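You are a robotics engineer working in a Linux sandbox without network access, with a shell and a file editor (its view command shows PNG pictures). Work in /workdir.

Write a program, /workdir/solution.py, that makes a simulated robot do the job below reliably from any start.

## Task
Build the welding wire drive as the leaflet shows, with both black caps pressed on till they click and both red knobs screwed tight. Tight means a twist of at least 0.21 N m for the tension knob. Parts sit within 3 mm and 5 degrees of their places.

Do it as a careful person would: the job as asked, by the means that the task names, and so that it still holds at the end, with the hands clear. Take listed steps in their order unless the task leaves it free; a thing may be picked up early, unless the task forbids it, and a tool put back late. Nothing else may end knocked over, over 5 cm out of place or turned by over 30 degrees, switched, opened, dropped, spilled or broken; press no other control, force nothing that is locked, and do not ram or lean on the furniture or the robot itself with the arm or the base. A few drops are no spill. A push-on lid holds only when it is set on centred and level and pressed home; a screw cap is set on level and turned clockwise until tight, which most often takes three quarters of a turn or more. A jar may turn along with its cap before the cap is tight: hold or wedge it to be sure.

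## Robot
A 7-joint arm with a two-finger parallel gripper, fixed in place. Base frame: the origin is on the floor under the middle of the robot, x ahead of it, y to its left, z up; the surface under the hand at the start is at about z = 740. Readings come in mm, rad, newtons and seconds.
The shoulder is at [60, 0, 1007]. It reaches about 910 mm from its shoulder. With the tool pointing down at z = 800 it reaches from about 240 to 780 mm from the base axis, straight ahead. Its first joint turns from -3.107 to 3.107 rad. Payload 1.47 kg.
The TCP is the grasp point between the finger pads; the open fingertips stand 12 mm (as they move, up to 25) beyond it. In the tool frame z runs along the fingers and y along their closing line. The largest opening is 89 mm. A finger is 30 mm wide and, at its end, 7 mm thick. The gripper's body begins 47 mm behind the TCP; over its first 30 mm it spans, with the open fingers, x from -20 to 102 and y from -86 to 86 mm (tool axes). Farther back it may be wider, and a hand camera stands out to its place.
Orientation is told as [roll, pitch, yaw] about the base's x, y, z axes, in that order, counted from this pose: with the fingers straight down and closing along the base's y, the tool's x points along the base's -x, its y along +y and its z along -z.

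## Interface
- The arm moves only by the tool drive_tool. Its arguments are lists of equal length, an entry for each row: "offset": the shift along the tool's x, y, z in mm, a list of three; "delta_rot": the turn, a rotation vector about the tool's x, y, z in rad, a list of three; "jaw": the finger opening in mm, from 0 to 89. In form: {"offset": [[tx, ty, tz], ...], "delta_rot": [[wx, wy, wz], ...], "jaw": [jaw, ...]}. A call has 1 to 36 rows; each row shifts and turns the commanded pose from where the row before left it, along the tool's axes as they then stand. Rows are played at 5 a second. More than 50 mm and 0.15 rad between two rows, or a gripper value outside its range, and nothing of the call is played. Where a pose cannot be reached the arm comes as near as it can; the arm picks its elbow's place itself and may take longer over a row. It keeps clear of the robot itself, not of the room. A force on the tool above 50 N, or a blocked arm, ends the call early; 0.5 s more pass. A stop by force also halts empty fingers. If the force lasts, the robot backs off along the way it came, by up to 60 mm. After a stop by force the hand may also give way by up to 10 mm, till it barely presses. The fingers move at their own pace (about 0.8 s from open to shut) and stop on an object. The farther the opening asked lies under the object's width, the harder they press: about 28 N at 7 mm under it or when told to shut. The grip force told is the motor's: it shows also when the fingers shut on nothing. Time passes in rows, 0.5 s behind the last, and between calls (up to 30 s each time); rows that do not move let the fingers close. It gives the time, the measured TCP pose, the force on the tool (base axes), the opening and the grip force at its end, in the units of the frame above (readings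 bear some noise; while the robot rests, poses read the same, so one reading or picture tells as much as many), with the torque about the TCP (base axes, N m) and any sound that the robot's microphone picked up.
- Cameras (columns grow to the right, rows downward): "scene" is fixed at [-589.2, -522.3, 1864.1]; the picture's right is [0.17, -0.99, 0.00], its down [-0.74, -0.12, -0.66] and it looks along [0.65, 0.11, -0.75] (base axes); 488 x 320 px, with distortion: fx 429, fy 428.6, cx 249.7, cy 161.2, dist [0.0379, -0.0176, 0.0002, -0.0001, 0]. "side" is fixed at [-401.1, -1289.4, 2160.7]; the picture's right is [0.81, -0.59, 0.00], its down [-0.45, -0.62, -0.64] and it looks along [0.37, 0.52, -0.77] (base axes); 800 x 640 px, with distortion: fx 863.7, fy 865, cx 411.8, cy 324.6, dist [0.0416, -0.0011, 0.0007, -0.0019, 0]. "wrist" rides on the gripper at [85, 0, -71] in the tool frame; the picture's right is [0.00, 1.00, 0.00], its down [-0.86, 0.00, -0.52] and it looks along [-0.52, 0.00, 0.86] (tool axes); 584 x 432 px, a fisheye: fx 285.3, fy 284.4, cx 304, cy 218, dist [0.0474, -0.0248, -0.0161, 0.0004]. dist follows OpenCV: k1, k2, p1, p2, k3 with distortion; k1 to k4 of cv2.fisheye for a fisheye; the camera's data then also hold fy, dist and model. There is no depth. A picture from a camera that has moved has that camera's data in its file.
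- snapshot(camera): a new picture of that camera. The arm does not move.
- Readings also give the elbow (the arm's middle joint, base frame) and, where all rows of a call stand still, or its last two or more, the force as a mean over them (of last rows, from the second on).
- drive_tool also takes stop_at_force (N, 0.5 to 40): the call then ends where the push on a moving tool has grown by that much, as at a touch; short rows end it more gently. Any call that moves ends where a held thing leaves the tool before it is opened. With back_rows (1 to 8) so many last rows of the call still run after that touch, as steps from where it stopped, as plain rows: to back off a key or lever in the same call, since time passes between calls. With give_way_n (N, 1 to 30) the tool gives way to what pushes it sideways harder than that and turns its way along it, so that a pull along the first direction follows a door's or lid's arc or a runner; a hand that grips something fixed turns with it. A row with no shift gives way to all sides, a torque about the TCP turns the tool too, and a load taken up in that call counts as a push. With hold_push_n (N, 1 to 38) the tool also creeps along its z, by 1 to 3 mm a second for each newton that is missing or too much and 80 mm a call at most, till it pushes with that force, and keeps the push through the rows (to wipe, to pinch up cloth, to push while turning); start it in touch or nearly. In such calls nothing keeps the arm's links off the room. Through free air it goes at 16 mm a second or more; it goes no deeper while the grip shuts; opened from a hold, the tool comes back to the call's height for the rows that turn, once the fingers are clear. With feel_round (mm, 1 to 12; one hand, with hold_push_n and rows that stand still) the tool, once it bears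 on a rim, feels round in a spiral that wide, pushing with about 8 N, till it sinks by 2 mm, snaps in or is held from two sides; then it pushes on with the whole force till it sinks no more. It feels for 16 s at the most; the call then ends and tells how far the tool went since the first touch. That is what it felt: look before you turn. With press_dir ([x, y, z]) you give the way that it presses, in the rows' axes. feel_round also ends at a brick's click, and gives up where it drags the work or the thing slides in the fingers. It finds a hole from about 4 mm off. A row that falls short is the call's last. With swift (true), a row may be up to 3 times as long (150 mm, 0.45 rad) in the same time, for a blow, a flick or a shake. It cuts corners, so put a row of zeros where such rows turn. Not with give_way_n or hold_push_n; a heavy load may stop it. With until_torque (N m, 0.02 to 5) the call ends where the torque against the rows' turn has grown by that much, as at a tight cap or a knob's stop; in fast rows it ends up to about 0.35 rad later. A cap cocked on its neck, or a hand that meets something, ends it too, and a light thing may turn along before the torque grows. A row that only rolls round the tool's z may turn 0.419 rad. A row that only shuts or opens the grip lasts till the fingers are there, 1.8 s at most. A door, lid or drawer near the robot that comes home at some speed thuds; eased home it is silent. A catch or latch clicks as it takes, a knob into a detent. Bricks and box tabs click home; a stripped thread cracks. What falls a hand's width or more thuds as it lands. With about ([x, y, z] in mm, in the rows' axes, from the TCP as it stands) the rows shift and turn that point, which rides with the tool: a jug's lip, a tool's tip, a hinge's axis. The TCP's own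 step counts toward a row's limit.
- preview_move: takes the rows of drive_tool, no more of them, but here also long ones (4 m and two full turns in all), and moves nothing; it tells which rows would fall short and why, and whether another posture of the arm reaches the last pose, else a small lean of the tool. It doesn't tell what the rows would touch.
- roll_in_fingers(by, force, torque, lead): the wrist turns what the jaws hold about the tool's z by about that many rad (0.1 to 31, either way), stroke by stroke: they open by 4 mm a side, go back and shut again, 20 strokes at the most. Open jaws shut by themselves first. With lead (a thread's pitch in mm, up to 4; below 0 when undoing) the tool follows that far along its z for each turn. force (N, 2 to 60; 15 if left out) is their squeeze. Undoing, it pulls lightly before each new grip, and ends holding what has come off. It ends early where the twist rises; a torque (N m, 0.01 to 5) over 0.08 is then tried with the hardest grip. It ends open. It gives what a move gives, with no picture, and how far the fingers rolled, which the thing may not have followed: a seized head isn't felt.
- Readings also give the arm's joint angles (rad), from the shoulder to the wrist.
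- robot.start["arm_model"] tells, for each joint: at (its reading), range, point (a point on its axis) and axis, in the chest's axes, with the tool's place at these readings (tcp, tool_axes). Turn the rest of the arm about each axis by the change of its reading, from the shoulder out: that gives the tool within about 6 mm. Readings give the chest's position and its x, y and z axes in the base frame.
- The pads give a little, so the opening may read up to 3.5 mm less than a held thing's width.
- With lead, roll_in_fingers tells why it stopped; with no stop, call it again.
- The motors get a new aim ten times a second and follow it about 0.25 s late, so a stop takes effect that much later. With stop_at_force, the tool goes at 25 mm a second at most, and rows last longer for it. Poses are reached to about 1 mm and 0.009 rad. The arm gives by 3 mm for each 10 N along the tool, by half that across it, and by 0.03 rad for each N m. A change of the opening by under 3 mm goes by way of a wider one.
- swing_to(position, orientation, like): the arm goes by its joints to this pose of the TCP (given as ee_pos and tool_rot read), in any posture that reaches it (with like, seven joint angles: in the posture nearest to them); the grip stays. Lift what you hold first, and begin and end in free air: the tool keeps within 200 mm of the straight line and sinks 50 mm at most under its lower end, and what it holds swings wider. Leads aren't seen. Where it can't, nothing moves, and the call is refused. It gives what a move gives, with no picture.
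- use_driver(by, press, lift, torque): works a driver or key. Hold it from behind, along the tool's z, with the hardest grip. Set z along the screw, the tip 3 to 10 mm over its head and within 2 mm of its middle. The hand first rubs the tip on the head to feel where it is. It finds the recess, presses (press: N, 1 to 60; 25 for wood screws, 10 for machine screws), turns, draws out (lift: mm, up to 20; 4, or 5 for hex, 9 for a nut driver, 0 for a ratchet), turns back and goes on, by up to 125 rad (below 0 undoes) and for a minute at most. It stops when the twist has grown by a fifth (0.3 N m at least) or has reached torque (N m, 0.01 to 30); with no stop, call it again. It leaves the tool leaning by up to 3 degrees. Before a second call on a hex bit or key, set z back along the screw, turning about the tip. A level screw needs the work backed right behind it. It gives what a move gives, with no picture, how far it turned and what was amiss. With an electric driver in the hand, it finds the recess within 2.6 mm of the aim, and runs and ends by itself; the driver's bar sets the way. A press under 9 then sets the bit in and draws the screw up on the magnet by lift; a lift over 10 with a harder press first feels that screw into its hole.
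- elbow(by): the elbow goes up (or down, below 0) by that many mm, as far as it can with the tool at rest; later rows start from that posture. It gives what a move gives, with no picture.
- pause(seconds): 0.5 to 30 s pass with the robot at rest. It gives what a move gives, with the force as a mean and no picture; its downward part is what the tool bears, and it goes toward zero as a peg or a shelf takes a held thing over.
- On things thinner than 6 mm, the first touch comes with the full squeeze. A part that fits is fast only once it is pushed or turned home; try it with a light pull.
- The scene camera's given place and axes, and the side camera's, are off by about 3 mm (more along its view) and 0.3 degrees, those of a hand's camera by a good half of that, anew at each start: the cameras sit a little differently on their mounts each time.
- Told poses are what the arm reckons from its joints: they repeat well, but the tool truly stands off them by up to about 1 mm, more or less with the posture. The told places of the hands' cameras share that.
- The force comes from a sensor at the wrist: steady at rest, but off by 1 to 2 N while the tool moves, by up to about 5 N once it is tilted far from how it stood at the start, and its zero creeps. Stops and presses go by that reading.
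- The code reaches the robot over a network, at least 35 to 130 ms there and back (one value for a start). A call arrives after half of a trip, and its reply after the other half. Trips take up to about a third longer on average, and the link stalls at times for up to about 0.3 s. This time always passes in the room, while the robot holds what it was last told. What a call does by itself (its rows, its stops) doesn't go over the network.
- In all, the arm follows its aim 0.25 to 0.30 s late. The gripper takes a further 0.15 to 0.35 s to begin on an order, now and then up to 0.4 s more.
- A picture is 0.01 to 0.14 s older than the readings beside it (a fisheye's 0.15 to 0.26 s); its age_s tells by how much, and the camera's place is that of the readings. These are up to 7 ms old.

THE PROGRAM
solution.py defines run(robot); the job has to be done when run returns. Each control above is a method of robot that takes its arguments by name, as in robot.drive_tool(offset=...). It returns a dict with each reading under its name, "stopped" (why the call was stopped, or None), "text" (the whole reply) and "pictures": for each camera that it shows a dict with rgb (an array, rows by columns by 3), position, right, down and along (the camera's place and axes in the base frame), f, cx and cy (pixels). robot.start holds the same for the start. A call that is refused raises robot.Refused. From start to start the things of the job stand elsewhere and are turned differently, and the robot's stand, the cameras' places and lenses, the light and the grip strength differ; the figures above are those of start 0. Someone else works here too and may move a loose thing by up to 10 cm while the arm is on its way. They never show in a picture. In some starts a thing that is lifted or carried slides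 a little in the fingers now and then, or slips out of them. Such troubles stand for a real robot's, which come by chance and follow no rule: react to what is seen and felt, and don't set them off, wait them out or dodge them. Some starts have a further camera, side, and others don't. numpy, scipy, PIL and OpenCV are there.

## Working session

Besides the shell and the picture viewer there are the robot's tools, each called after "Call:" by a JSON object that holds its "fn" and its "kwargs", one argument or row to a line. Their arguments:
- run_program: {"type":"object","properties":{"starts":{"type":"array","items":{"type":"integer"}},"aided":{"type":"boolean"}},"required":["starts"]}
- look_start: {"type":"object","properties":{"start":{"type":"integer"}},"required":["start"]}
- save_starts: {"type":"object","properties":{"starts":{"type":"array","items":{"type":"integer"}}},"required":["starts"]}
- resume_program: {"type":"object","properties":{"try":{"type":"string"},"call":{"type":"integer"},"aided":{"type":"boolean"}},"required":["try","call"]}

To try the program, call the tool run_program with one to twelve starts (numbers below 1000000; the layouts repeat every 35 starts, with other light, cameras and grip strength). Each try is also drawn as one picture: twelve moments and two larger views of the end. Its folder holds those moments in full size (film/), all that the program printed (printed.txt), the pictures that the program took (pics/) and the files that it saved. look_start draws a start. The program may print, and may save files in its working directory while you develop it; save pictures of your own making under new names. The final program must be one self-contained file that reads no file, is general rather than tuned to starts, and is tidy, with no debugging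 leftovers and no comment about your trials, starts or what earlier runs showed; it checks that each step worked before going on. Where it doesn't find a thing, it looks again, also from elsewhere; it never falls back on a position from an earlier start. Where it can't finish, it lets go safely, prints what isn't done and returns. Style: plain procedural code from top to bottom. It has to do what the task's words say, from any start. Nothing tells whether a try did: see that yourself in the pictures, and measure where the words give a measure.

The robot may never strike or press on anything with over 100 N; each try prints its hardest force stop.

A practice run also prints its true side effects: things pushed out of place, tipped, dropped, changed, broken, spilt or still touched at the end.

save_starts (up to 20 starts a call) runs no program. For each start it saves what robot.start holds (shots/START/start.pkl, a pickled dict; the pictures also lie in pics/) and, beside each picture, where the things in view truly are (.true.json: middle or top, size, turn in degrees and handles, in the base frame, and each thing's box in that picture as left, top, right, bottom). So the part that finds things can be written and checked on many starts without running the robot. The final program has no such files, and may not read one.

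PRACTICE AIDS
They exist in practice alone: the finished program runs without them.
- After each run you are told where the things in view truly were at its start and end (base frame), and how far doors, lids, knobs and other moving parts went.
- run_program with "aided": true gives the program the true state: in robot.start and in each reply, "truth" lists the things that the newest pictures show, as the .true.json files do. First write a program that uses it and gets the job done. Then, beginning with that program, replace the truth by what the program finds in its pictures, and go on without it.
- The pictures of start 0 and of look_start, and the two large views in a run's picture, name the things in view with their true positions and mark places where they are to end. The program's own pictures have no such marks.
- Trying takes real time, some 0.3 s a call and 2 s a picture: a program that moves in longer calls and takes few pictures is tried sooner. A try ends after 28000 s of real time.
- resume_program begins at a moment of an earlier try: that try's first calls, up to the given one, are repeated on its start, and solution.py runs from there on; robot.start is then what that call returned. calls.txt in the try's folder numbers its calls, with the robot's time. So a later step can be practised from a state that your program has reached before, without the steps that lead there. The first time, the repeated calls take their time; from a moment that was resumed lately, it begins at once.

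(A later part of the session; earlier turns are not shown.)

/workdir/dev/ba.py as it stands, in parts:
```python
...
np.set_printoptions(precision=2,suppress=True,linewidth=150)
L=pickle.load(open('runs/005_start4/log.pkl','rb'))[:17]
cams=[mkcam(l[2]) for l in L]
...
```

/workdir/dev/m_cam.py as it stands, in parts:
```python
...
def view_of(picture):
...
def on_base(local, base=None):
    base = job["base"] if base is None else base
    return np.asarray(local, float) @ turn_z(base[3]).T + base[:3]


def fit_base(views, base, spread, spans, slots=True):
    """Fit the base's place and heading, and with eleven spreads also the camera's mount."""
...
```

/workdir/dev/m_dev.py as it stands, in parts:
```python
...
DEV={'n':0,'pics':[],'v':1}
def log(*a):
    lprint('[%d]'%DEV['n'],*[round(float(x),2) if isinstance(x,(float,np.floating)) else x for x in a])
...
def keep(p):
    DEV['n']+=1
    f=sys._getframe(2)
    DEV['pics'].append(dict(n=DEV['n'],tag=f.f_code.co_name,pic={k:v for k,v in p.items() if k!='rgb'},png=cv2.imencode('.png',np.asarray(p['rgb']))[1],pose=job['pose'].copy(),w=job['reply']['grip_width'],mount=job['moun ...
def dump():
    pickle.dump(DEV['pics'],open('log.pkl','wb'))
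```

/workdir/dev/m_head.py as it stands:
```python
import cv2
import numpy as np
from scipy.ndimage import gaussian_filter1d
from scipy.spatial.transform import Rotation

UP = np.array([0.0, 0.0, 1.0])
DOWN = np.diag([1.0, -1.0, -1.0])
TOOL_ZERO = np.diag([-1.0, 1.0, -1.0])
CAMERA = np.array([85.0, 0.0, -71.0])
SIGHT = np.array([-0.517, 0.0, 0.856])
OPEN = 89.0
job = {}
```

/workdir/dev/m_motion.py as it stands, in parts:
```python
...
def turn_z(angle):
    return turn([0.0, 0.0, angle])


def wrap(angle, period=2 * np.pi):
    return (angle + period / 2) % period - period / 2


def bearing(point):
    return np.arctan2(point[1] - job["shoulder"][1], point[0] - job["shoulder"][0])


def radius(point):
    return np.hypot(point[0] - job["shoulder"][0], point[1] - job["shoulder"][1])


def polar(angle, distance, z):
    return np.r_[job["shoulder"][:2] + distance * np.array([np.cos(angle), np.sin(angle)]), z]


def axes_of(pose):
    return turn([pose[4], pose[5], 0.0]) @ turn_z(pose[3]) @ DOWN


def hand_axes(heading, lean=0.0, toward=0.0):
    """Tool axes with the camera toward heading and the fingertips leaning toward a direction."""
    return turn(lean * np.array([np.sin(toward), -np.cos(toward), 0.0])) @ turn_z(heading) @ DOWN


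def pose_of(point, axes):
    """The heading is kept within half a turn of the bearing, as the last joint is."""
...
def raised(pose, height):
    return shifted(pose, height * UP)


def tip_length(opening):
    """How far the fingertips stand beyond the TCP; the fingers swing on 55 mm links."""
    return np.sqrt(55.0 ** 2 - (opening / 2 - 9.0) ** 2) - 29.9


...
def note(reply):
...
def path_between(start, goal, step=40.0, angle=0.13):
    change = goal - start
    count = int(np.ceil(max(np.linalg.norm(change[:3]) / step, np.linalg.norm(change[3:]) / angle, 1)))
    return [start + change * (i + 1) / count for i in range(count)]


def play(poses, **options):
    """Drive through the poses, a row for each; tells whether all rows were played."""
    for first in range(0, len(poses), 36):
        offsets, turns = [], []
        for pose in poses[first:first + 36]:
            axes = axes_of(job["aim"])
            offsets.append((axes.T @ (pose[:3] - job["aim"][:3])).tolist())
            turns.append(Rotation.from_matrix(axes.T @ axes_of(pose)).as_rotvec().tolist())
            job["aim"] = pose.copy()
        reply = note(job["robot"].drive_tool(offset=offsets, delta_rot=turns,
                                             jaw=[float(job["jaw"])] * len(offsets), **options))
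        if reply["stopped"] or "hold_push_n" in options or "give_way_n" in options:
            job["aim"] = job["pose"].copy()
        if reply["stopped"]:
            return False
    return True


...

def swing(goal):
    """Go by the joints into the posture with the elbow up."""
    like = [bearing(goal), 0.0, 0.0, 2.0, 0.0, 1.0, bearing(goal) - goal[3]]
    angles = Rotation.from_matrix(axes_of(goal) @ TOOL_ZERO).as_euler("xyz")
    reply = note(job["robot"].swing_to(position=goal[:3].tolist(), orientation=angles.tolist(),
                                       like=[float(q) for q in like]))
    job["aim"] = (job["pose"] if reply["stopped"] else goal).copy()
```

```bash
cd /workdir; d=$(ls -d runs/* | tail -1); echo $d; grep -v "^   \..*\]$" $d/log.txt | sed 's/ q \[[^]]*\]//' | grep -v settle | cut -c1-400; grep "] settle" $d/log.txt | head -24
```

```text
runs/009_start4
[13] [544.84   1.27 775.49   3.07] [ 0.43 -0.08  2.76] [-2.03  1.78 -1.09  0.18] 0.97
[13] [ 0.02  0.07 -0.07  0.  ]
[13] [-0.09  0.08 -0.05  0.  ]
[13] [-0.02 -0.2   0.14 -0.  ]
[13] [ 0.   -0.06 -0.02 -0.  ]
[13] [ 0.07 -0.    0.04 -0.  ]
[13] [-0.02  0.05 -0.09 -0.  ]
[13] ===== wire guide
[20] hold [-4.58 -0.52 38.8 ]
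[26] base now [ 0.01 -0.28 -0.21  0.  ]
   . 27 43.5 run2 [545.9, 5.7, 805.6] F [0.5, 0.0, 0.5] T [0.0, -0.02, 0.0] w 30.0 18.6 stopped in row 1: touch
[27] height over seat 1.31
[32] [(array([-1.18,  0.18,  8.51]), 0, -4.0), (array([  95.27, -127.18,  -18.49]), 0, 134.0)]
[32] ===== wire guide
[40] hold [-3.67  0.4  38.41]
[44] base now [ 0.31 -0.   -0.03  0.  ]
   . 45 63.9 run2 [645.7, -1.9, 809.5] F [0.6, 0.1, 0.9] T [0.01, -0.02, 0.0] w 30.0 19.7 stopped in row 1: touch
[45] height over seat 5.6
[46] height over seat 4.4 [2.36 2.4 ]
[51] [(array([-1.18,  0.18,  8.51]), 0, -4.0), (array([-101.42,   -0.06,    8.51]), 0, 176.0)]
[51] ===== drive pinion
[61] hold [-0.6   0.21 37.6 ]
[69] base now [-0.12 -0.   -0.17  0.  ]
[70] height over seat -2.99
[75] [(array([ 110.17, -277.5 ,  -23.49]), 0, -99.0)]
[75] ===== roll gear
[81] hold [-0.1  -0.22 36.5 ]
[87] base now [-0.04  0.02  0.    0.  ]
   . 88 132.5 run2 [591.6, 18.2, 837.6] F [1.2, -0.4, -0.1] T [-0.06, -0.04, 0.0] w 21.4 19.5 stopped in row 2: touch
[88] height over seat 25.61
[89] height over seat -0.49 [ 0.4  -0.01]
[94] [(array([-45.83, -20.1 ,  12.51]), 0, -167.0), (array([ 172.01, -134.66,  -23.49]), 0, 176.0)]
[94] ===== roll gear
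[102] hold [ 0.47 -1.37 37.19]
[110] base now [-0.17  0.14 -0.    0.  ]
   . 111 179.3 run2 [502.0, 23.7, 812.8] F [1.0, 0.4, 0.9] T [-0.01, -0.01, 0.0] w 21.8 19.4 stopped in row 2: touch
[111] height over seat 0.12
[116] [(array([-45.83, -20.1 ,  12.51]), 0, -167.0), (array([ 44.44, -20.58,  12.51]), 0, -123.0)]
[116] ===== feed roll
[126] hold [ 0.98  1.12 27.  ]
[134] base now [ 0.1  -0.12  0.1   0.  ]
   . 135 209.1 run2 [589.9, 18.0, 827.4] F [-0.4, 0.5, 0.5] T [-0.01, -0.04, 0.0] w 39.8 19.5 stopped in row 1: touch
[135] height over seat 14.91
   . 136 218.8 run2 [591.2, 19.3, 810.4] F [-0.6, -0.4, 0.9] T [0.06, -0.07, 0.01] w 38.6 14.5 the tool went since the first touch: [0.8, 0.8, -2.2] stopped in row 10: it sank and bears again, or is held from two sides; the commanded pose is now the measured one
[136] height over seat -2.09 [0.98 0.82]
[141] [(array([-46.76, -21.17,  17.51]), 0, -138.0), (array([ 160.18, -275.88,  -28.49]), 0, 176.0)]
[141] ===== feed roll
[148] hold [-0.38 -0.18 25.3 ]
[156] base now [ 0.07 -0.23 -0.17  0.  ]
   . 157 244.8 run2 [502.6, 25.0, 811.4] F [-0.8, 0.1, 0.7] T [-0.03, -0.08, 0.01] w 38.6 15.3 stopped in row 1: touch
[157] height over seat 0.61
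[162] [(array([-46.76, -21.17,  17.51]), 0, -138.0), (array([ 44.44, -20.58,  17.51]), 0, 132.0)]
[162] ===== roll cap
[169] hold [ 1.13 -0.96 27.  ]
[177] base now [ 0.23 -0.36 -0.1   0.  ]
   . 178 270.8 run2 [591.2, 18.1, 829.7] F [2.0, 0.9, 0.8] T [0.0, -0.13, 0.0] w 26.9 19.6 stopped in row 1: touch
[178] height over seat 2.21
   . 179 277.4 run2 [592.0, 18.0, 825.0] F [-1.0, 0.2, 1.6] T [-0.02, -0.13, 0.0] w 26.9 18.9 the tool went since the first touch: [0.7, 0.0, -4.5] stopped in row 10: it sank and bears again, or is held from two sides; the commanded pose is now the measured one
[179] height over seat -2.49 [ 1.93 -0.5 ]
   . 181 278.7 set_jaw<run2 [592.7, 18.7, 824.9] F [-0.6, -0.1, 0.1] T [0.01, -0.09, 0.0] w 33.9 0.0 heard: snap
[184] [(array([-45.83, -20.1 ,  33.51]), 0, -41.0), (array([-122.07,  201.98,  -27.49]), 0, 61.0)]
[184] ===== roll cap
[194] hold [-0.38 -0.18 28.2 ]
[202] base now [-0.01 -0.02  0.04  0.  ]
   . 203 305.5 run2 [502.6, 24.5, 831.0] F [-1.0, 0.0, 1.6] T [0.0, -0.14, 0.01] w 26.5 19.3 stopped in row 1: touch
[203] height over seat 2.31
   . 204 311.4 run2 [503.9, 24.5, 826.3] F [-1.5, 0.1, 3.0] T [-0.03, -0.09, 0.0] w 26.5 19.4 the tool went since the first touch: [1.1, -0.2, -4.6] stopped in row 10: it sank and bears again, or is held from two sides; the commanded pose is now the measured one
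[204] height over seat -2.39 [ 2.09 -0.39]
   . 206 313.1 set_jaw<run2 [504.2, 24.6, 824.8] F [-0.9, 0.1, 0.4] T [-0.02, -0.13, 0.0] w 33.5 0.1 heard: snap
[209] [(array([-45.83, -20.1 ,  33.51]), 0, -41.0), (array([ 43.44, -20.65,  35.51]), 0, 73.0)]
[209] ===== pressure arm
[215] hold [ 0.48 -0.15 40.4 ]
[219] base now [ 0.13 -0.21  0.04  0.  ]
   . 220 332.4 run2 [588.2, -22.7, 827.7] F [-0.1, 0.0, -1.7] T [0.0, -0.1, 0.0] w 19.9 20.1 stopped in row 1: touch
[220] height over seat 0.81
[225] [(array([-45.8 ,  21.01,  24.51]), 0, -4.0), (array([-10.5 , 350.42, -23.49]), 0, -64.0)]
[225] ===== pressure arm
[232] hold [-0.66  1.02 39.7 ]
[240] base now [-0.47 -0.03 -0.05 -0.  ]
   . 241 357.0 run2 [500.3, -16.1, 829.5] F [0.3, 0.0, -1.4] T [-0.02, -0.13, 0.01] w 19.9 19.7 stopped in row 1: touch
[241] height over seat 3.31
[242] height over seat 0.21 [ 0.57 -0.12]
[247] [(array([-45.8 ,  21.01,  24.51]), 0, -4.0), (array([44.47, 20.53, 24.51]), 0, -3.0)]
[247] ===== tension knob
[257] hold [ 0.05  0.58 33.9 ]
[263] base now [ 0.33 -0.31 -0.12  0.  ]
   . 264 400.1 run2 [620.9, -25.1, 853.4] F [-0.8, 0.1, 0.4] T [0.0, -0.14, 0.02] w 29.2 14.7 stopped in row 1: touch
[264] height over seat 9.01
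   . 265 410.6 run2 [621.5, -25.1, 848.4] F [-0.1, -0.1, 0.3] T [-0.01, -0.08, 0.01] w 28.9 13.8 the tool went since the first touch: [0.8, -0.1, -4.9] stopped in row 10: it sank and bears again, or is held from two sides; the commanded pose is now the measured one
[265] height over seat 4.01 [ 1.39 -0.36]
   . 267 476.4 run2 [620.8, -24.8, 846.0] F [-0.8, 0.0, 0.0] T [0.0, -0.11, 0.0] w 44.1 0.0 fingers rolled: 19.024 strokes: 7
[267] height over seat 1.61
[268] [{'name': 'tension knob', 'centre': [621.0, -25.0, 828.0], 'size': [30.0, 30.0, 24.0], 'yaw': -121.0, 'tilt': 0, 'foot_top_z': [816.0, 840.0]}, {'name': 'tension knob', 'centre': [440.0, -476.0, 752.0], 'size': [30.0, 30.0, 24.0], 'yaw': 9.0, 'tilt': 0, 'foot_top_z': [740.0, 764.0]}]
   . 269 539.5 run2 [621.6, -24.5, 842.1] F [-0.8, -0.1, 0.0] T [0.01, -0.11, 0.0] w 44.1 0.1 fingers rolled: 15.708 strokes: 6
[269] height over seat -2.29
[270] [{'name': 'tension knob', 'centre': [621.0, -25.0, 825.0], 'size': [30.0, 30.0, 24.0], 'yaw': 58.0, 'tilt': 0, 'foot_top_z': [813.0, 837.0]}, {'name': 'tension knob', 'centre': [440.0, -476.0, 752.0], 'size': [30.0, 30.0, 24.0], 'yaw': 9.0, 'tilt': 0, 'foot_top_z': [740.0, 764.0]}]
   . 271 573.1 run2 [621.7, -25.1, 840.8] F [-0.8, -0.1, 0.1] T [0.01, -0.11, 0.0] w 44.1 0.0 fingers rolled: 3.194 strokes: 4 stopped: the twist at the wrist rose to the torque asked for
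[271] height over seat -3.59
[272] [{'name': 'tension knob', 'centre': [621.0, -25.0, 824.0], 'size': [30.0, 30.0, 24.0], 'yaw': -132.0, 'tilt': 0, 'foot_top_z': [812.0, 836.0]}, {'name': 'tension knob', 'centre': [440.0, -476.0, 752.0], 'size': [30.0, 30.0, 24.0], 'yaw': 9.0, 'tilt': 0, 'foot_top_z': [740.0, 764.0]}]
[277] [(array([-77.86,  20.7 ,  48.51]), 0, -132.0), (array([ 70.09, 483.59, -23.49]), 0, 9.0)]
[277] ===== tension knob
[286] hold [-1.08  0.75 35.6 ]
[294] base now [-0.37 -0.06 -0.27 -0.  ]
   . 295 603.1 run2 [468.6, -13.9, 855.1] F [-0.3, -0.3, 0.7] T [0.01, -0.18, -0.01] w 30.0 19.8 stopped in row 1: touch
[295] height over seat 9.01
   . 296 616.7 run2 [468.6, -14.1, 852.3] F [-1.2, -0.1, 1.5] T [-0.04, -0.15, 0.0] w 30.0 19.4 the tool went since the first touch: [0.3, -0.2, -2.6] stopped in row 10: it sank and bears again, or is held from two sides; the commanded pose is now the measured one
[296] height over seat 6.21 [ 0.97 -0.41]
   . 298 682.3 run2 [467.3, -13.7, 848.7] F [-0.8, -0.2, -0.2] T [0.02, -0.12, 0.0] w 45.2 0.0 fingers rolled: 18.326 strokes: 7
[298] height over seat 2.61
[299] [{'name': 'tension knob', 'centre': [621.0, -25.0, 824.0], 'size': [30.0, 30.0, 24.0], 'yaw': -132.0, 'tilt': 0, 'foot_top_z': [812.0, 836.0]}, {'name': 'tension knob', 'centre': [468.0, -14.0, 828.0], 'size': [30.0, 30.0, 24.0], 'yaw': 86.0, 'tilt': 0, 'foot_top_z': [816.0, 840.0]}]
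   . 300 746.0 run2 [467.5, -14.1, 846.3] F [-1.0, -0.2, 0.1] T [0.02, -0.16, -0.01] w 44.9 0.1 fingers rolled: 15.708 strokes: 6
[300] height over seat 0.21
[301] [{'name': 'tension knob', 'centre': [621.0, -25.0, 824.0], 'size': [30.0, 30.0, 24.0], 'yaw': -132.0, 'tilt': 0, 'foot_top_z': [812.0, 836.0]}, {'name': 'tension knob', 'centre': [468.0, -14.0, 825.0], 'size': [30.0, 30.0, 24.0], 'yaw': -93.0, 'tilt': 0, 'foot_top_z': [813.0, 837.0]}]
   . 302 782.2 run2 [467.5, -14.0, 846.2] F [-0.7, -0.5, -0.1] T [0.08, -0.11, 0.0] w 45.2 0.1 fingers rolled: 4.067 strokes: 4 stopped: the twist at the wrist rose to the torque asked for
[302] height over seat 0.11
[303] [{'name': 'tension knob', 'centre': [621.0, -25.0, 824.0], 'size': [30.0, 30.0, 24.0], 'yaw': -132.0, 'tilt': 0, 'foot_top_z': [812.0, 836.0]}, {'name': 'tension knob', 'centre': [468.0, -14.0, 824.0], 'size': [30.0, 30.0, 24.0], 'yaw': 29.0, 'tilt': 0, 'foot_top_z': [812.0, 836.0]}]
[308] [(array([-77.86,  20.7 ,  48.51]), 0, -132.0), (array([75.53, 20.78, 48.51]), 0, 29.0)]
[15] settle [-1.08  0.29 -0.33] [ 2.26  1.03 -1.72]
[16] settle [ 0.32 -0.21  0.67] [2.26 0.   0.  ]
[23] settle [-0.13 -0.46  0.69] [-4.1  -0.14 -2.  ]
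[24] settle [-0.53  0.44 -0.21] [ 3.9  -0.15 -1.99]
[25] settle [ 0.07 -0.16 -0.31] [ 3.9  -0.15 -1.99]
[34] settle [1.3  0.47 0.07] [-5.65  2.83 -0.03]
[35] settle [-1.2   0.07  0.27] [3.35 1.44 1.38]
[36] settle [ 0.2  -0.33  0.17] [3.35 1.44 1.38]
[43] settle [ 0.14 -0.2  -0.1 ] [-3.1   4.06  0.72]
[53] settle [-0.7  -0.1  -0.44] [ 3.05  0.93 -1.77]
[54] settle [-0.2   0.5  -0.44] [ 3.05  0.93 -1.77]
[55] settle [ 0.5  -0.4   0.76] [ 3.05  0.93 -1.77]
[56] settle [-0.7  -0.1  -0.64] [-5.95  0.95 -1.76]
[64] settle [ 0.72  0.46 -0.41] [ 2.9  -2.14 -1.84]
[65] settle [-0.68 -0.14  0.69] [ 2.9  -2.14 -1.84]
[66] settle [ 0.12  0.56 -0.51] [ 2.9  -2.14 -1.84]
[67] settle [-0.18 -1.14 -0.51] [ 2.9  -2.14 -1.84]
[77] settle [-0.4   0.    0.46] [-0.46  2.42 -1.46]
[84] settle [ 0.5  -0.09  0.39] [0.9  3.36 4.77]
[85] settle [-0.4   0.81  0.59] [ 0.9  -2.99  0.22]
[86] settle [ 0.1   0.01 -0.11] [ 0.9  -2.99  0.22]
[96] settle [0.8  0.5  0.56] [-6.93  3.26  4.83]
[97] settle [-0.9   1.   -0.44] [ 2.06 -3.14 -0.33]
[98] settle [0.   0.3  0.56] [ 4.07  0.24 -5.38]
```

```bash
cd /workdir; d=runs/009_start4; grep "^   \." $d/log.txt | sed 's/ q \[[^]]*\]//; s/<run2//; s/ T \[[^]]*\]//' | awk '($2>=36 && $2<=66) || ($2>=200 && $2<=208)' | cut -c1-130; cat > dev/show.py <<'EOF'
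import pickle,sys,cv2,numpy as np,glob
# show.py run n1 n2 ... [crop]
d=glob.glob(f'/workdir/runs/{int(sys.argv[1]):03d}_*')[0]
L=pickle.load(open(d+'/log.pkl','rb'))
a=sys.argv[2:];crop='crop' in a
if not a: print([(l['n'],l['tag']) for l in L]);sys.exit()
ims=[]
for n in a:
    if n=='crop': continue
    l=min(L,key=lambda l:abs(l['n']-int(n)));im=cv2.imdecode(l['png'],1)[:,:,::-1].copy()
    if crop: im=cv2.resize(im[150:350,184:424],None,fx=2,fy=2,interpolation=cv2.INTER_CUBIC)
    cv2.putText(im,str(l['n']),(5,20),0,0.7,(0,0,255),2);ims.append(im)
k=min(3,len(ims))
while len(ims)%k: ims.append(ims[0]*0)
cv2.imwrite('/workdir/v/a.png',np.vstack([np.hstack(ims[i:i+k]) for i in range(0,len(ims),k)]))
EOF
python3 dev/show.py 9 26 60 69 110 156 202 208 240 294 crop
```

```text
   . 36 53.2 settle [462.4, 138.8, 808.6] F [0.0, -0.2, 0.2] w 44.5 0.1
   . 38 55.6 run2 [461.4, 137.9, 778.3] F [0.3, 0.1, 0.4] w 44.5 0.1
   . 39 57.5 set_jaw [461.4, 137.9, 778.4] F [0.1, 0.1, 0.5] w 30.0 19.0
   . 41 58.9 run2 [461.7, 137.6, 889.2] F [0.1, 0.0, -0.9] w 30.0 20.0
   . 42 60.7 run2 [645.7, -2.3, 890.3] F [0.0, 0.1, -0.5] w 30.0 19.5
   . 43 62.3 settle [644.7, -2.1, 818.0] F [0.4, -0.1, -0.5] w 30.0 19.8
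   . 45 63.9 run2 [645.7, -1.9, 809.5] F [0.6, 0.1, 0.9] w 30.0 19.7 stopped in row 1: touch
   . 46 81.1 run2 [647.2, 0.1, 808.3] F [-4.0, -1.3, 9.3] w 30.0 20.2 the tool went since the first touch: [1.6, 2.3, -1.1]
   . 48 83.7 set_jaw [646.9, 0.1, 808.3] F [-0.2, 0.2, 0.1] w 37.1 0.1
   . 49 85.3 run2 [646.6, 2.2, 884.3] F [-0.2, 0.1, -0.1] w 37.4 0.0
   . 52 87.8 run2 [455.3, 209.5, 890.1] F [0.0, -0.2, 0.3] w 36.3 0.0
   . 53 89.6 settle [455.7, 210.1, 807.5] F [0.1, 0.2, 0.2] w 36.3 0.0
   . 54 90.8 settle [455.2, 209.5, 807.5] F [-0.2, 0.2, 0.2] w 36.3 0.0
   . 55 92.1 settle [454.5, 210.4, 806.3] F [0.1, 0.1, 0.2] w 36.3 0.0
   . 56 93.3 settle [455.7, 210.1, 807.7] F [0.0, 0.2, 0.0] w 36.3 0.0
   . 57 94.5 settle [454.4, 210.3, 806.6] F [0.0, 0.2, 0.0] w 36.3 0.1
   . 59 96.8 run2 [455.5, 210.5, 777.5] F [-0.2, 0.4, 0.0] w 36.3 0.3
   . 60 98.5 set_jaw [455.5, 210.5, 777.6] F [-0.1, 0.2, 0.2] w 14.4 0.0
   . 62 99.8 run2 [455.8, 210.1, 889.8] F [-0.2, 0.0, -0.4] w 14.4 0.2
   . 63 102.0 run2 [548.0, 43.5, 890.5] F [-0.2, 0.3, 0.1] w 14.4 0.0
   . 64 103.7 settle [547.2, 43.4, 843.5] F [0.1, 0.2, 0.2] w 14.4 0.0
   . 65 104.9 settle [548.6, 44.0, 842.4] F [0.1, 0.2, 0.3] w 14.4 0.0
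   . 66 106.1 settle [547.8, 43.3, 843.6] F [0.1, 0.2, 0.0] w 14.4 0.0
   . 200 302.6 settle [502.4, 25.1, 844.0] F [-0.4, 0.1, -0.1] w 26.5 19.6
   . 201 303.8 settle [501.6, 24.6, 843.9] F [-0.5, -0.2, -0.2] w 26.5 19.6
   . 203 305.5 run2 [502.6, 24.5, 831.0] F [-1.0, 0.0, 1.6] w 26.5 19.3 stopped in row 1: touch
   . 204 311.4 run2 [503.9, 24.5, 826.3] F [-1.5, 0.1, 3.0] w 26.5 19.4 the tool went since the first touch: [1.1, -0.2, -4.6] sto
   . 206 313.1 set_jaw [504.2, 24.6, 824.8] F [-0.9, 0.1, 0.4] w 33.5 0.1 heard: snap
   . 207 314.6 run2 [504.3, 24.9, 888.0] F [-0.5, -0.2, 0.2] w 33.5 0.1
```

View /workdir/v/a.png

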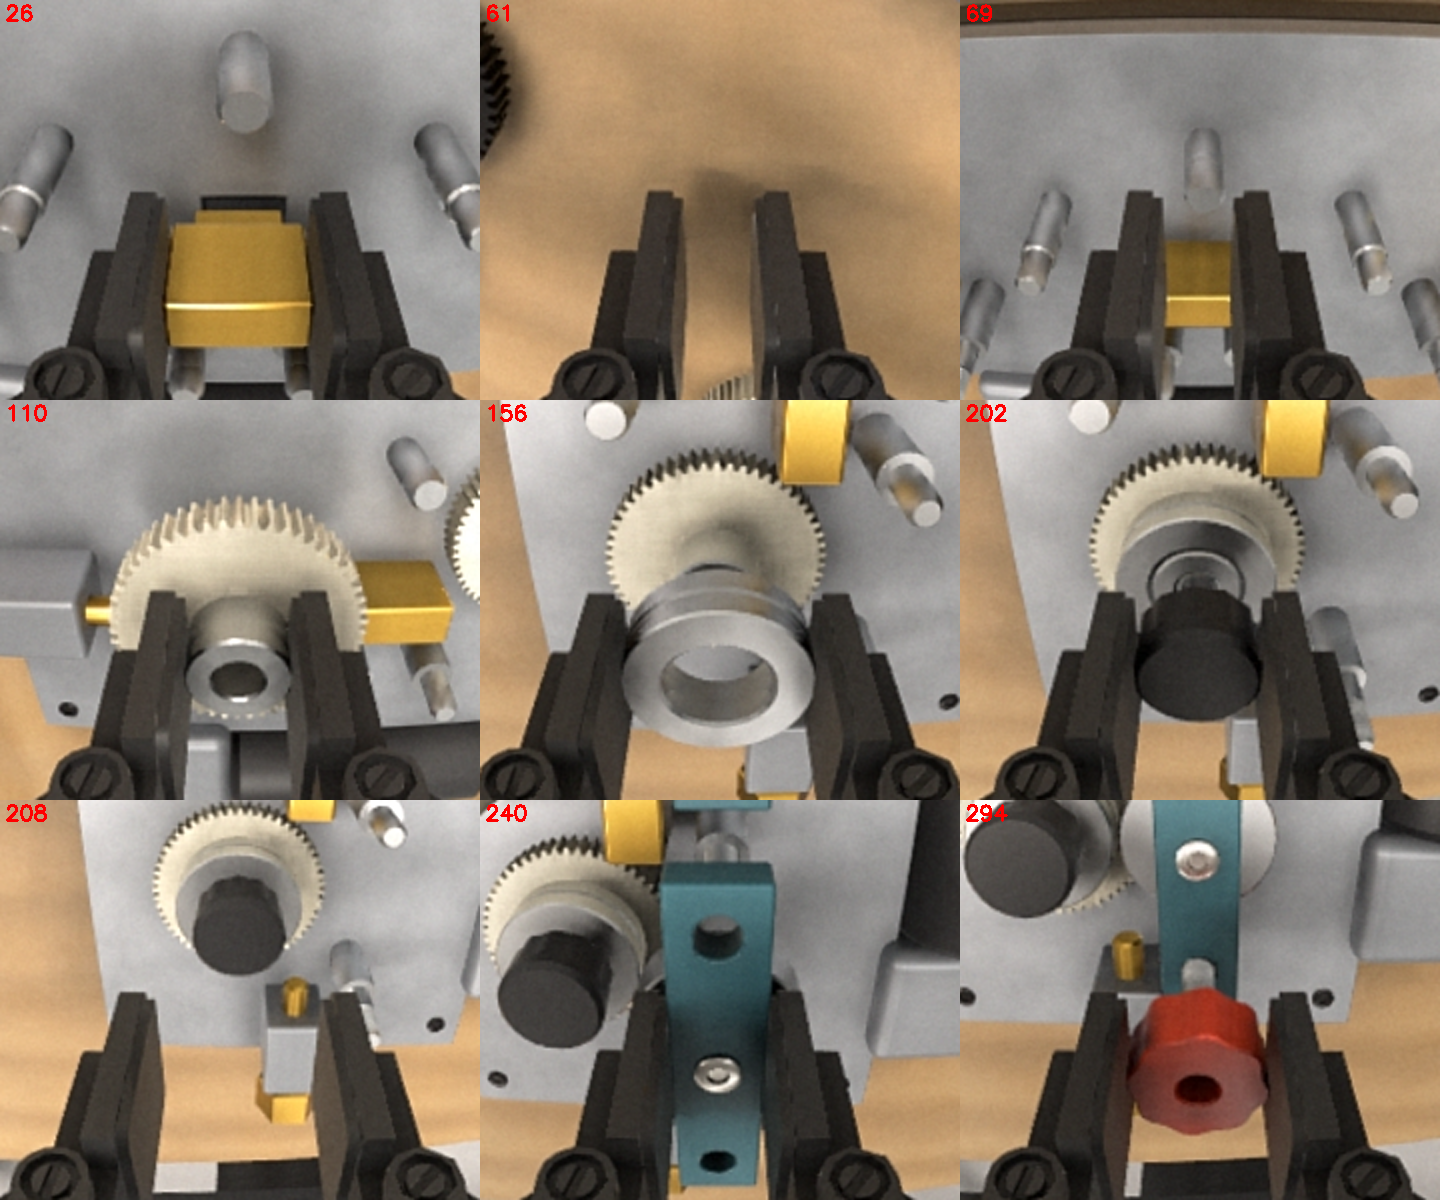

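```bash
cd /workdir
python3 - <<'EOF'
s=open('dev/m_motion.py').read()
a=s.index('def play(');b=s.index('def swing(')
s=s[:a]+'''def play(poses, jaws=None, **options):
    """Drive through the poses, a row for each; tells whether all rows were played."""
    jaws = [job["jaw"]] * len(poses) if jaws is None else jaws
    for first in range(0, len(poses), 36):
        way = np.array([job["aim"]] + list(poses[first:first + 36]))
        axes = [axes_of(pose) for pose in way]
        reply = note(job["robot"].drive_tool(
            offset=[(a.T @ step[:3]).tolist() for a, step in zip(axes, np.diff(way, axis=0))],
            delta_rot=[Rotation.from_matrix(a.T @ b).as_rotvec().tolist() for a, b in zip(axes, axes[1:])],
            jaw=[float(jaw) for jaw in jaws[first:first + 36]], **options))
        job["aim"] = way[-1]
        if "row's line" in (reply["stopped"] or "") and "hold_push_n" not in options:
            line = np.vstack([np.linspace(a, b, 400) for a, b in zip(way, way[1:])])
            job["aim"] = line[np.linalg.norm((line - job["pose"]) * [1, 1, 1, 50, 50, 50], axis=1).argmin()]
        elif reply["stopped"]:
            lose_aim()
        elif "hold_push_n" in options:
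            job["aim"][2], job["fixes"] = job["pose"][2], 0
        if reply["stopped"]:
            return False
    return True


def lose_aim():
    """Rows count from the commanded pose, which a call has just changed by itself."""
    job["aim"], job["fixes"] = job["pose"].copy(), 0


def move(goal, step=40.0, angle=0.13, rest=0, **options):
    return play(path_between(job["aim"], goal, step, angle) + [goal] * rest, **options)


def fly(*goals, rest=0):
    """Move through free air; the readings there also tell where the commanded pose truly is."""
    poses = [pose for a, b in zip((job["aim"],) + goals, goals) for pose in path_between(a, b)]
    arrived = play(poses + [goals[-1]] * rest)
    if arrived:
        job["fixes"] += 1
        log('err', (job['pose']-job['aim'])*[1,1,1,1000,1000,1000], job['fixes'])#DEV
        job["aim"] = job["aim"] + (job["pose"] - job["aim"]) / job["fixes"]
    return arrived


def set_jaw(opening):
    job["jaw"] = float(np.clip(opening, 0.0, OPEN))
    play([job["aim"]])
    return job["reply"]["grip_width"]


'''+s[b:]
s=s.replace('''    job["aim"] = (job["pose"] if reply["stopped"] else goal).copy()
''','''    job["aim"], job["fixes"] = goal.copy(), 20
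    if reply["stopped"]:
        lose_aim()
''')
open('dev/m_motion.py','w').write(s)
EOF
cat > dev/t1.py <<'EOF'
def viewpose(c,axes,d): return pose_of(c-axes@(CAMERA+d*SIGHT),axes)
def look():
    r=job["robot"].snapshot(camera="wrist");job['reply']['truth']=r['truth'];keep(r['pictures']['wrist']);return view_of(r['pictures']['wrist'])
def near(name,c):
    T=[t for t in job['reply']['truth'] if t['name']==name]
    return min(T,key=lambda t:np.linalg.norm(np.array(t['centre'])-c)) if T else None
def tl(t): return t and (t['centre'],t['yaw'],t['tilt'])
def run(robot):
    try: run2(robot)
    finally: dump()
def run2(robot):
    log(time.time())
    job.update(robot=robot,shoulder=np.array([60,0,1007.]),jaw=OPEN,mount=np.zeros(7));note(robot.start);DEV['n']=0
    T=robot.start['truth'];b=T[0];yaw=np.radians(b['yaw'])
    job['base']=np.r_[np.array(b['centre'])-turn_z(yaw)@[12.5,26,7],yaw]
    az=bearing(job['pose'])
    swing(pose_of(polar(az,450,1060),hand_axes(az,.5,az)));look()
    az=bearing(job['base'])
    for k in (-2,-1,0,1,2):
        a=az+k*0.38;fly(pose_of(polar(a,520,1000),hand_axes(a,.54,a)),rest=1);look()
    fly(pose_of(polar(az,450,1000),hand_axes(az,.4,az)))
    views=[]
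    for spin,lean,tw in ((0,0.4,0),(-1.9,0,0),(0,-0.25,0),(1.9,0,0)):
        fly(viewpose(job['base'][:3],hand_axes(az+spin,lean,az+tw),215),rest=1);views.append(look())
    v,sh=fit_base(views,job['base'],[5,5,5,.05,2,2,3,.004,.004,.004,.003],(7,4,2,2))
    log('calib',v[:4],v[:4]-job['base'],v[4:7],v[7:]*1000,sh);job['base']=v[:4];job['mount']=v[4:];yaw=v[3]
    steps=[('wire guide',30,21,(0,0,-9),0,np.pi/2),('wire guide',30,21,(-100,0,-9),0,np.pi/2),('drive pinion',22,12,(0,-42.1,0),26,np.pi/2),
     ('roll gear',22,12,(-45,-20.45,0),36,np.pi/2),('feed roll',40,2.5,(-45,-20.45,10),30,0),
     ('roll cap',27,3,(-45,-20.45,27),36,0),('pressure arm',20,15,(-45,20.5,11.5),34,0)]
    used=[]
    for name,w,ht,seat,entry,ang in steps:
        ii=sorted([i for i,t in enumerate(T) if t['name']==name and i not in used and not t['tilt'] and radius(t['centre'])<695],key=lambda i:radius(T[i]['centre']))
        if not ii: continue
        i=ii[0];used.append(i);t=T[i];job['kind']=name
        log('=====',name)
        for k in range(3):
            c=np.array([*t['centre'][:2],740.]);az=bearing(c);h=az
            if name in('wire guide','pressure arm'): h=az+wrap(np.radians(t['yaw'])+ang-az,np.pi)
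            s=on_base(seat);h2=bearing(s)+wrap(yaw+ang-bearing(s),np.pi)
            dx=5*np.sign(np.sin(h2-yaw)) if name=='wire guide' else 0
            A=hand_axes(h);g=pose_of(c+UP*(ht+tip_length(w))-A[:,0]*dx,A)
            job['jaw']=w+14
            up=g.copy();up[2]=875;fly(up,raised(g,40),rest=1);look()
            t2=near(name,c)
            if np.linalg.norm(np.array(t2['centre'])-t['centre'])<2: break
            log('MOVED',tl(t),tl(t2));t=t2;fly(up)
        if not move(g,stop_at_force=6): log('BLOCKED');fly(up);continue
        set_jaw(w-12);look();log('at grasp',tl(t),tl(near(name,c)))
        hold=axes_of(job['pose']).T@(c-job['pose'][:3]);log('hold',hold-[0,0,t['size'][2]/2]);hold[1]=0
        A=hand_axes(h2);e=pose_of(s-A@hold,A);hov=raised(e,entry-seat[2]+6);up2=hov.copy();up2[2]=875
        ok=fly(up,up2,hov,rest=1);v=look();t2=near(name,job['pose'][:3])
        log('in hand',axes_of(job['pose']).T@(t2['centre']-job['pose'][:3]),tl(t2))
        if not ok or job['reply']['grip_width']<w-4:
            log('DROPPED');job['jaw']=OPEN;fly(raised(job['aim'],80),rest=2);look();log(tl(near(name,job['pose'][:3])));continue
        move(raised(e,-3),stop_at_force=6);log('height over seat',job['pose'][2]-e[2])
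        if job['pose'][2]-e[2]>2.5:
            play([job['aim']]*2,hold_push_n=10,feel_round=3);lose_aim();log('height over seat',job['pose'][2]-e[2],job['pose'][:2]-e[:2])
        set_jaw(w+7)
        if 'cap' in name:
            top=pose_of(on_base([seat[0],seat[1],43+tip_length(0)]),A)
            fly(raised(top,8));set_jaw(0);look();log(tl(near(name,s)))
            move(raised(top,-5),stop_at_force=4)
            for k in range(12):
                move(raised(job['aim'],-1.5));log('press',job['pose'][2]-top[2],job['force'],job['reply'].get('heard'))
                if job['force'][2]>34: break
        a=job['aim'].copy();a[2]=875;fly(a,rest=1);look()
        x=near(name,s);log('result',turn_z(-yaw)@(x['centre']-job['base'][:3]),tl(x))
    log(time.time())
EOF
cat dev/m_head.py dev/m_dev.py dev/m_motion.py dev/m_cam.py dev/t1.py > solution.py
```

```text
(no output)
```

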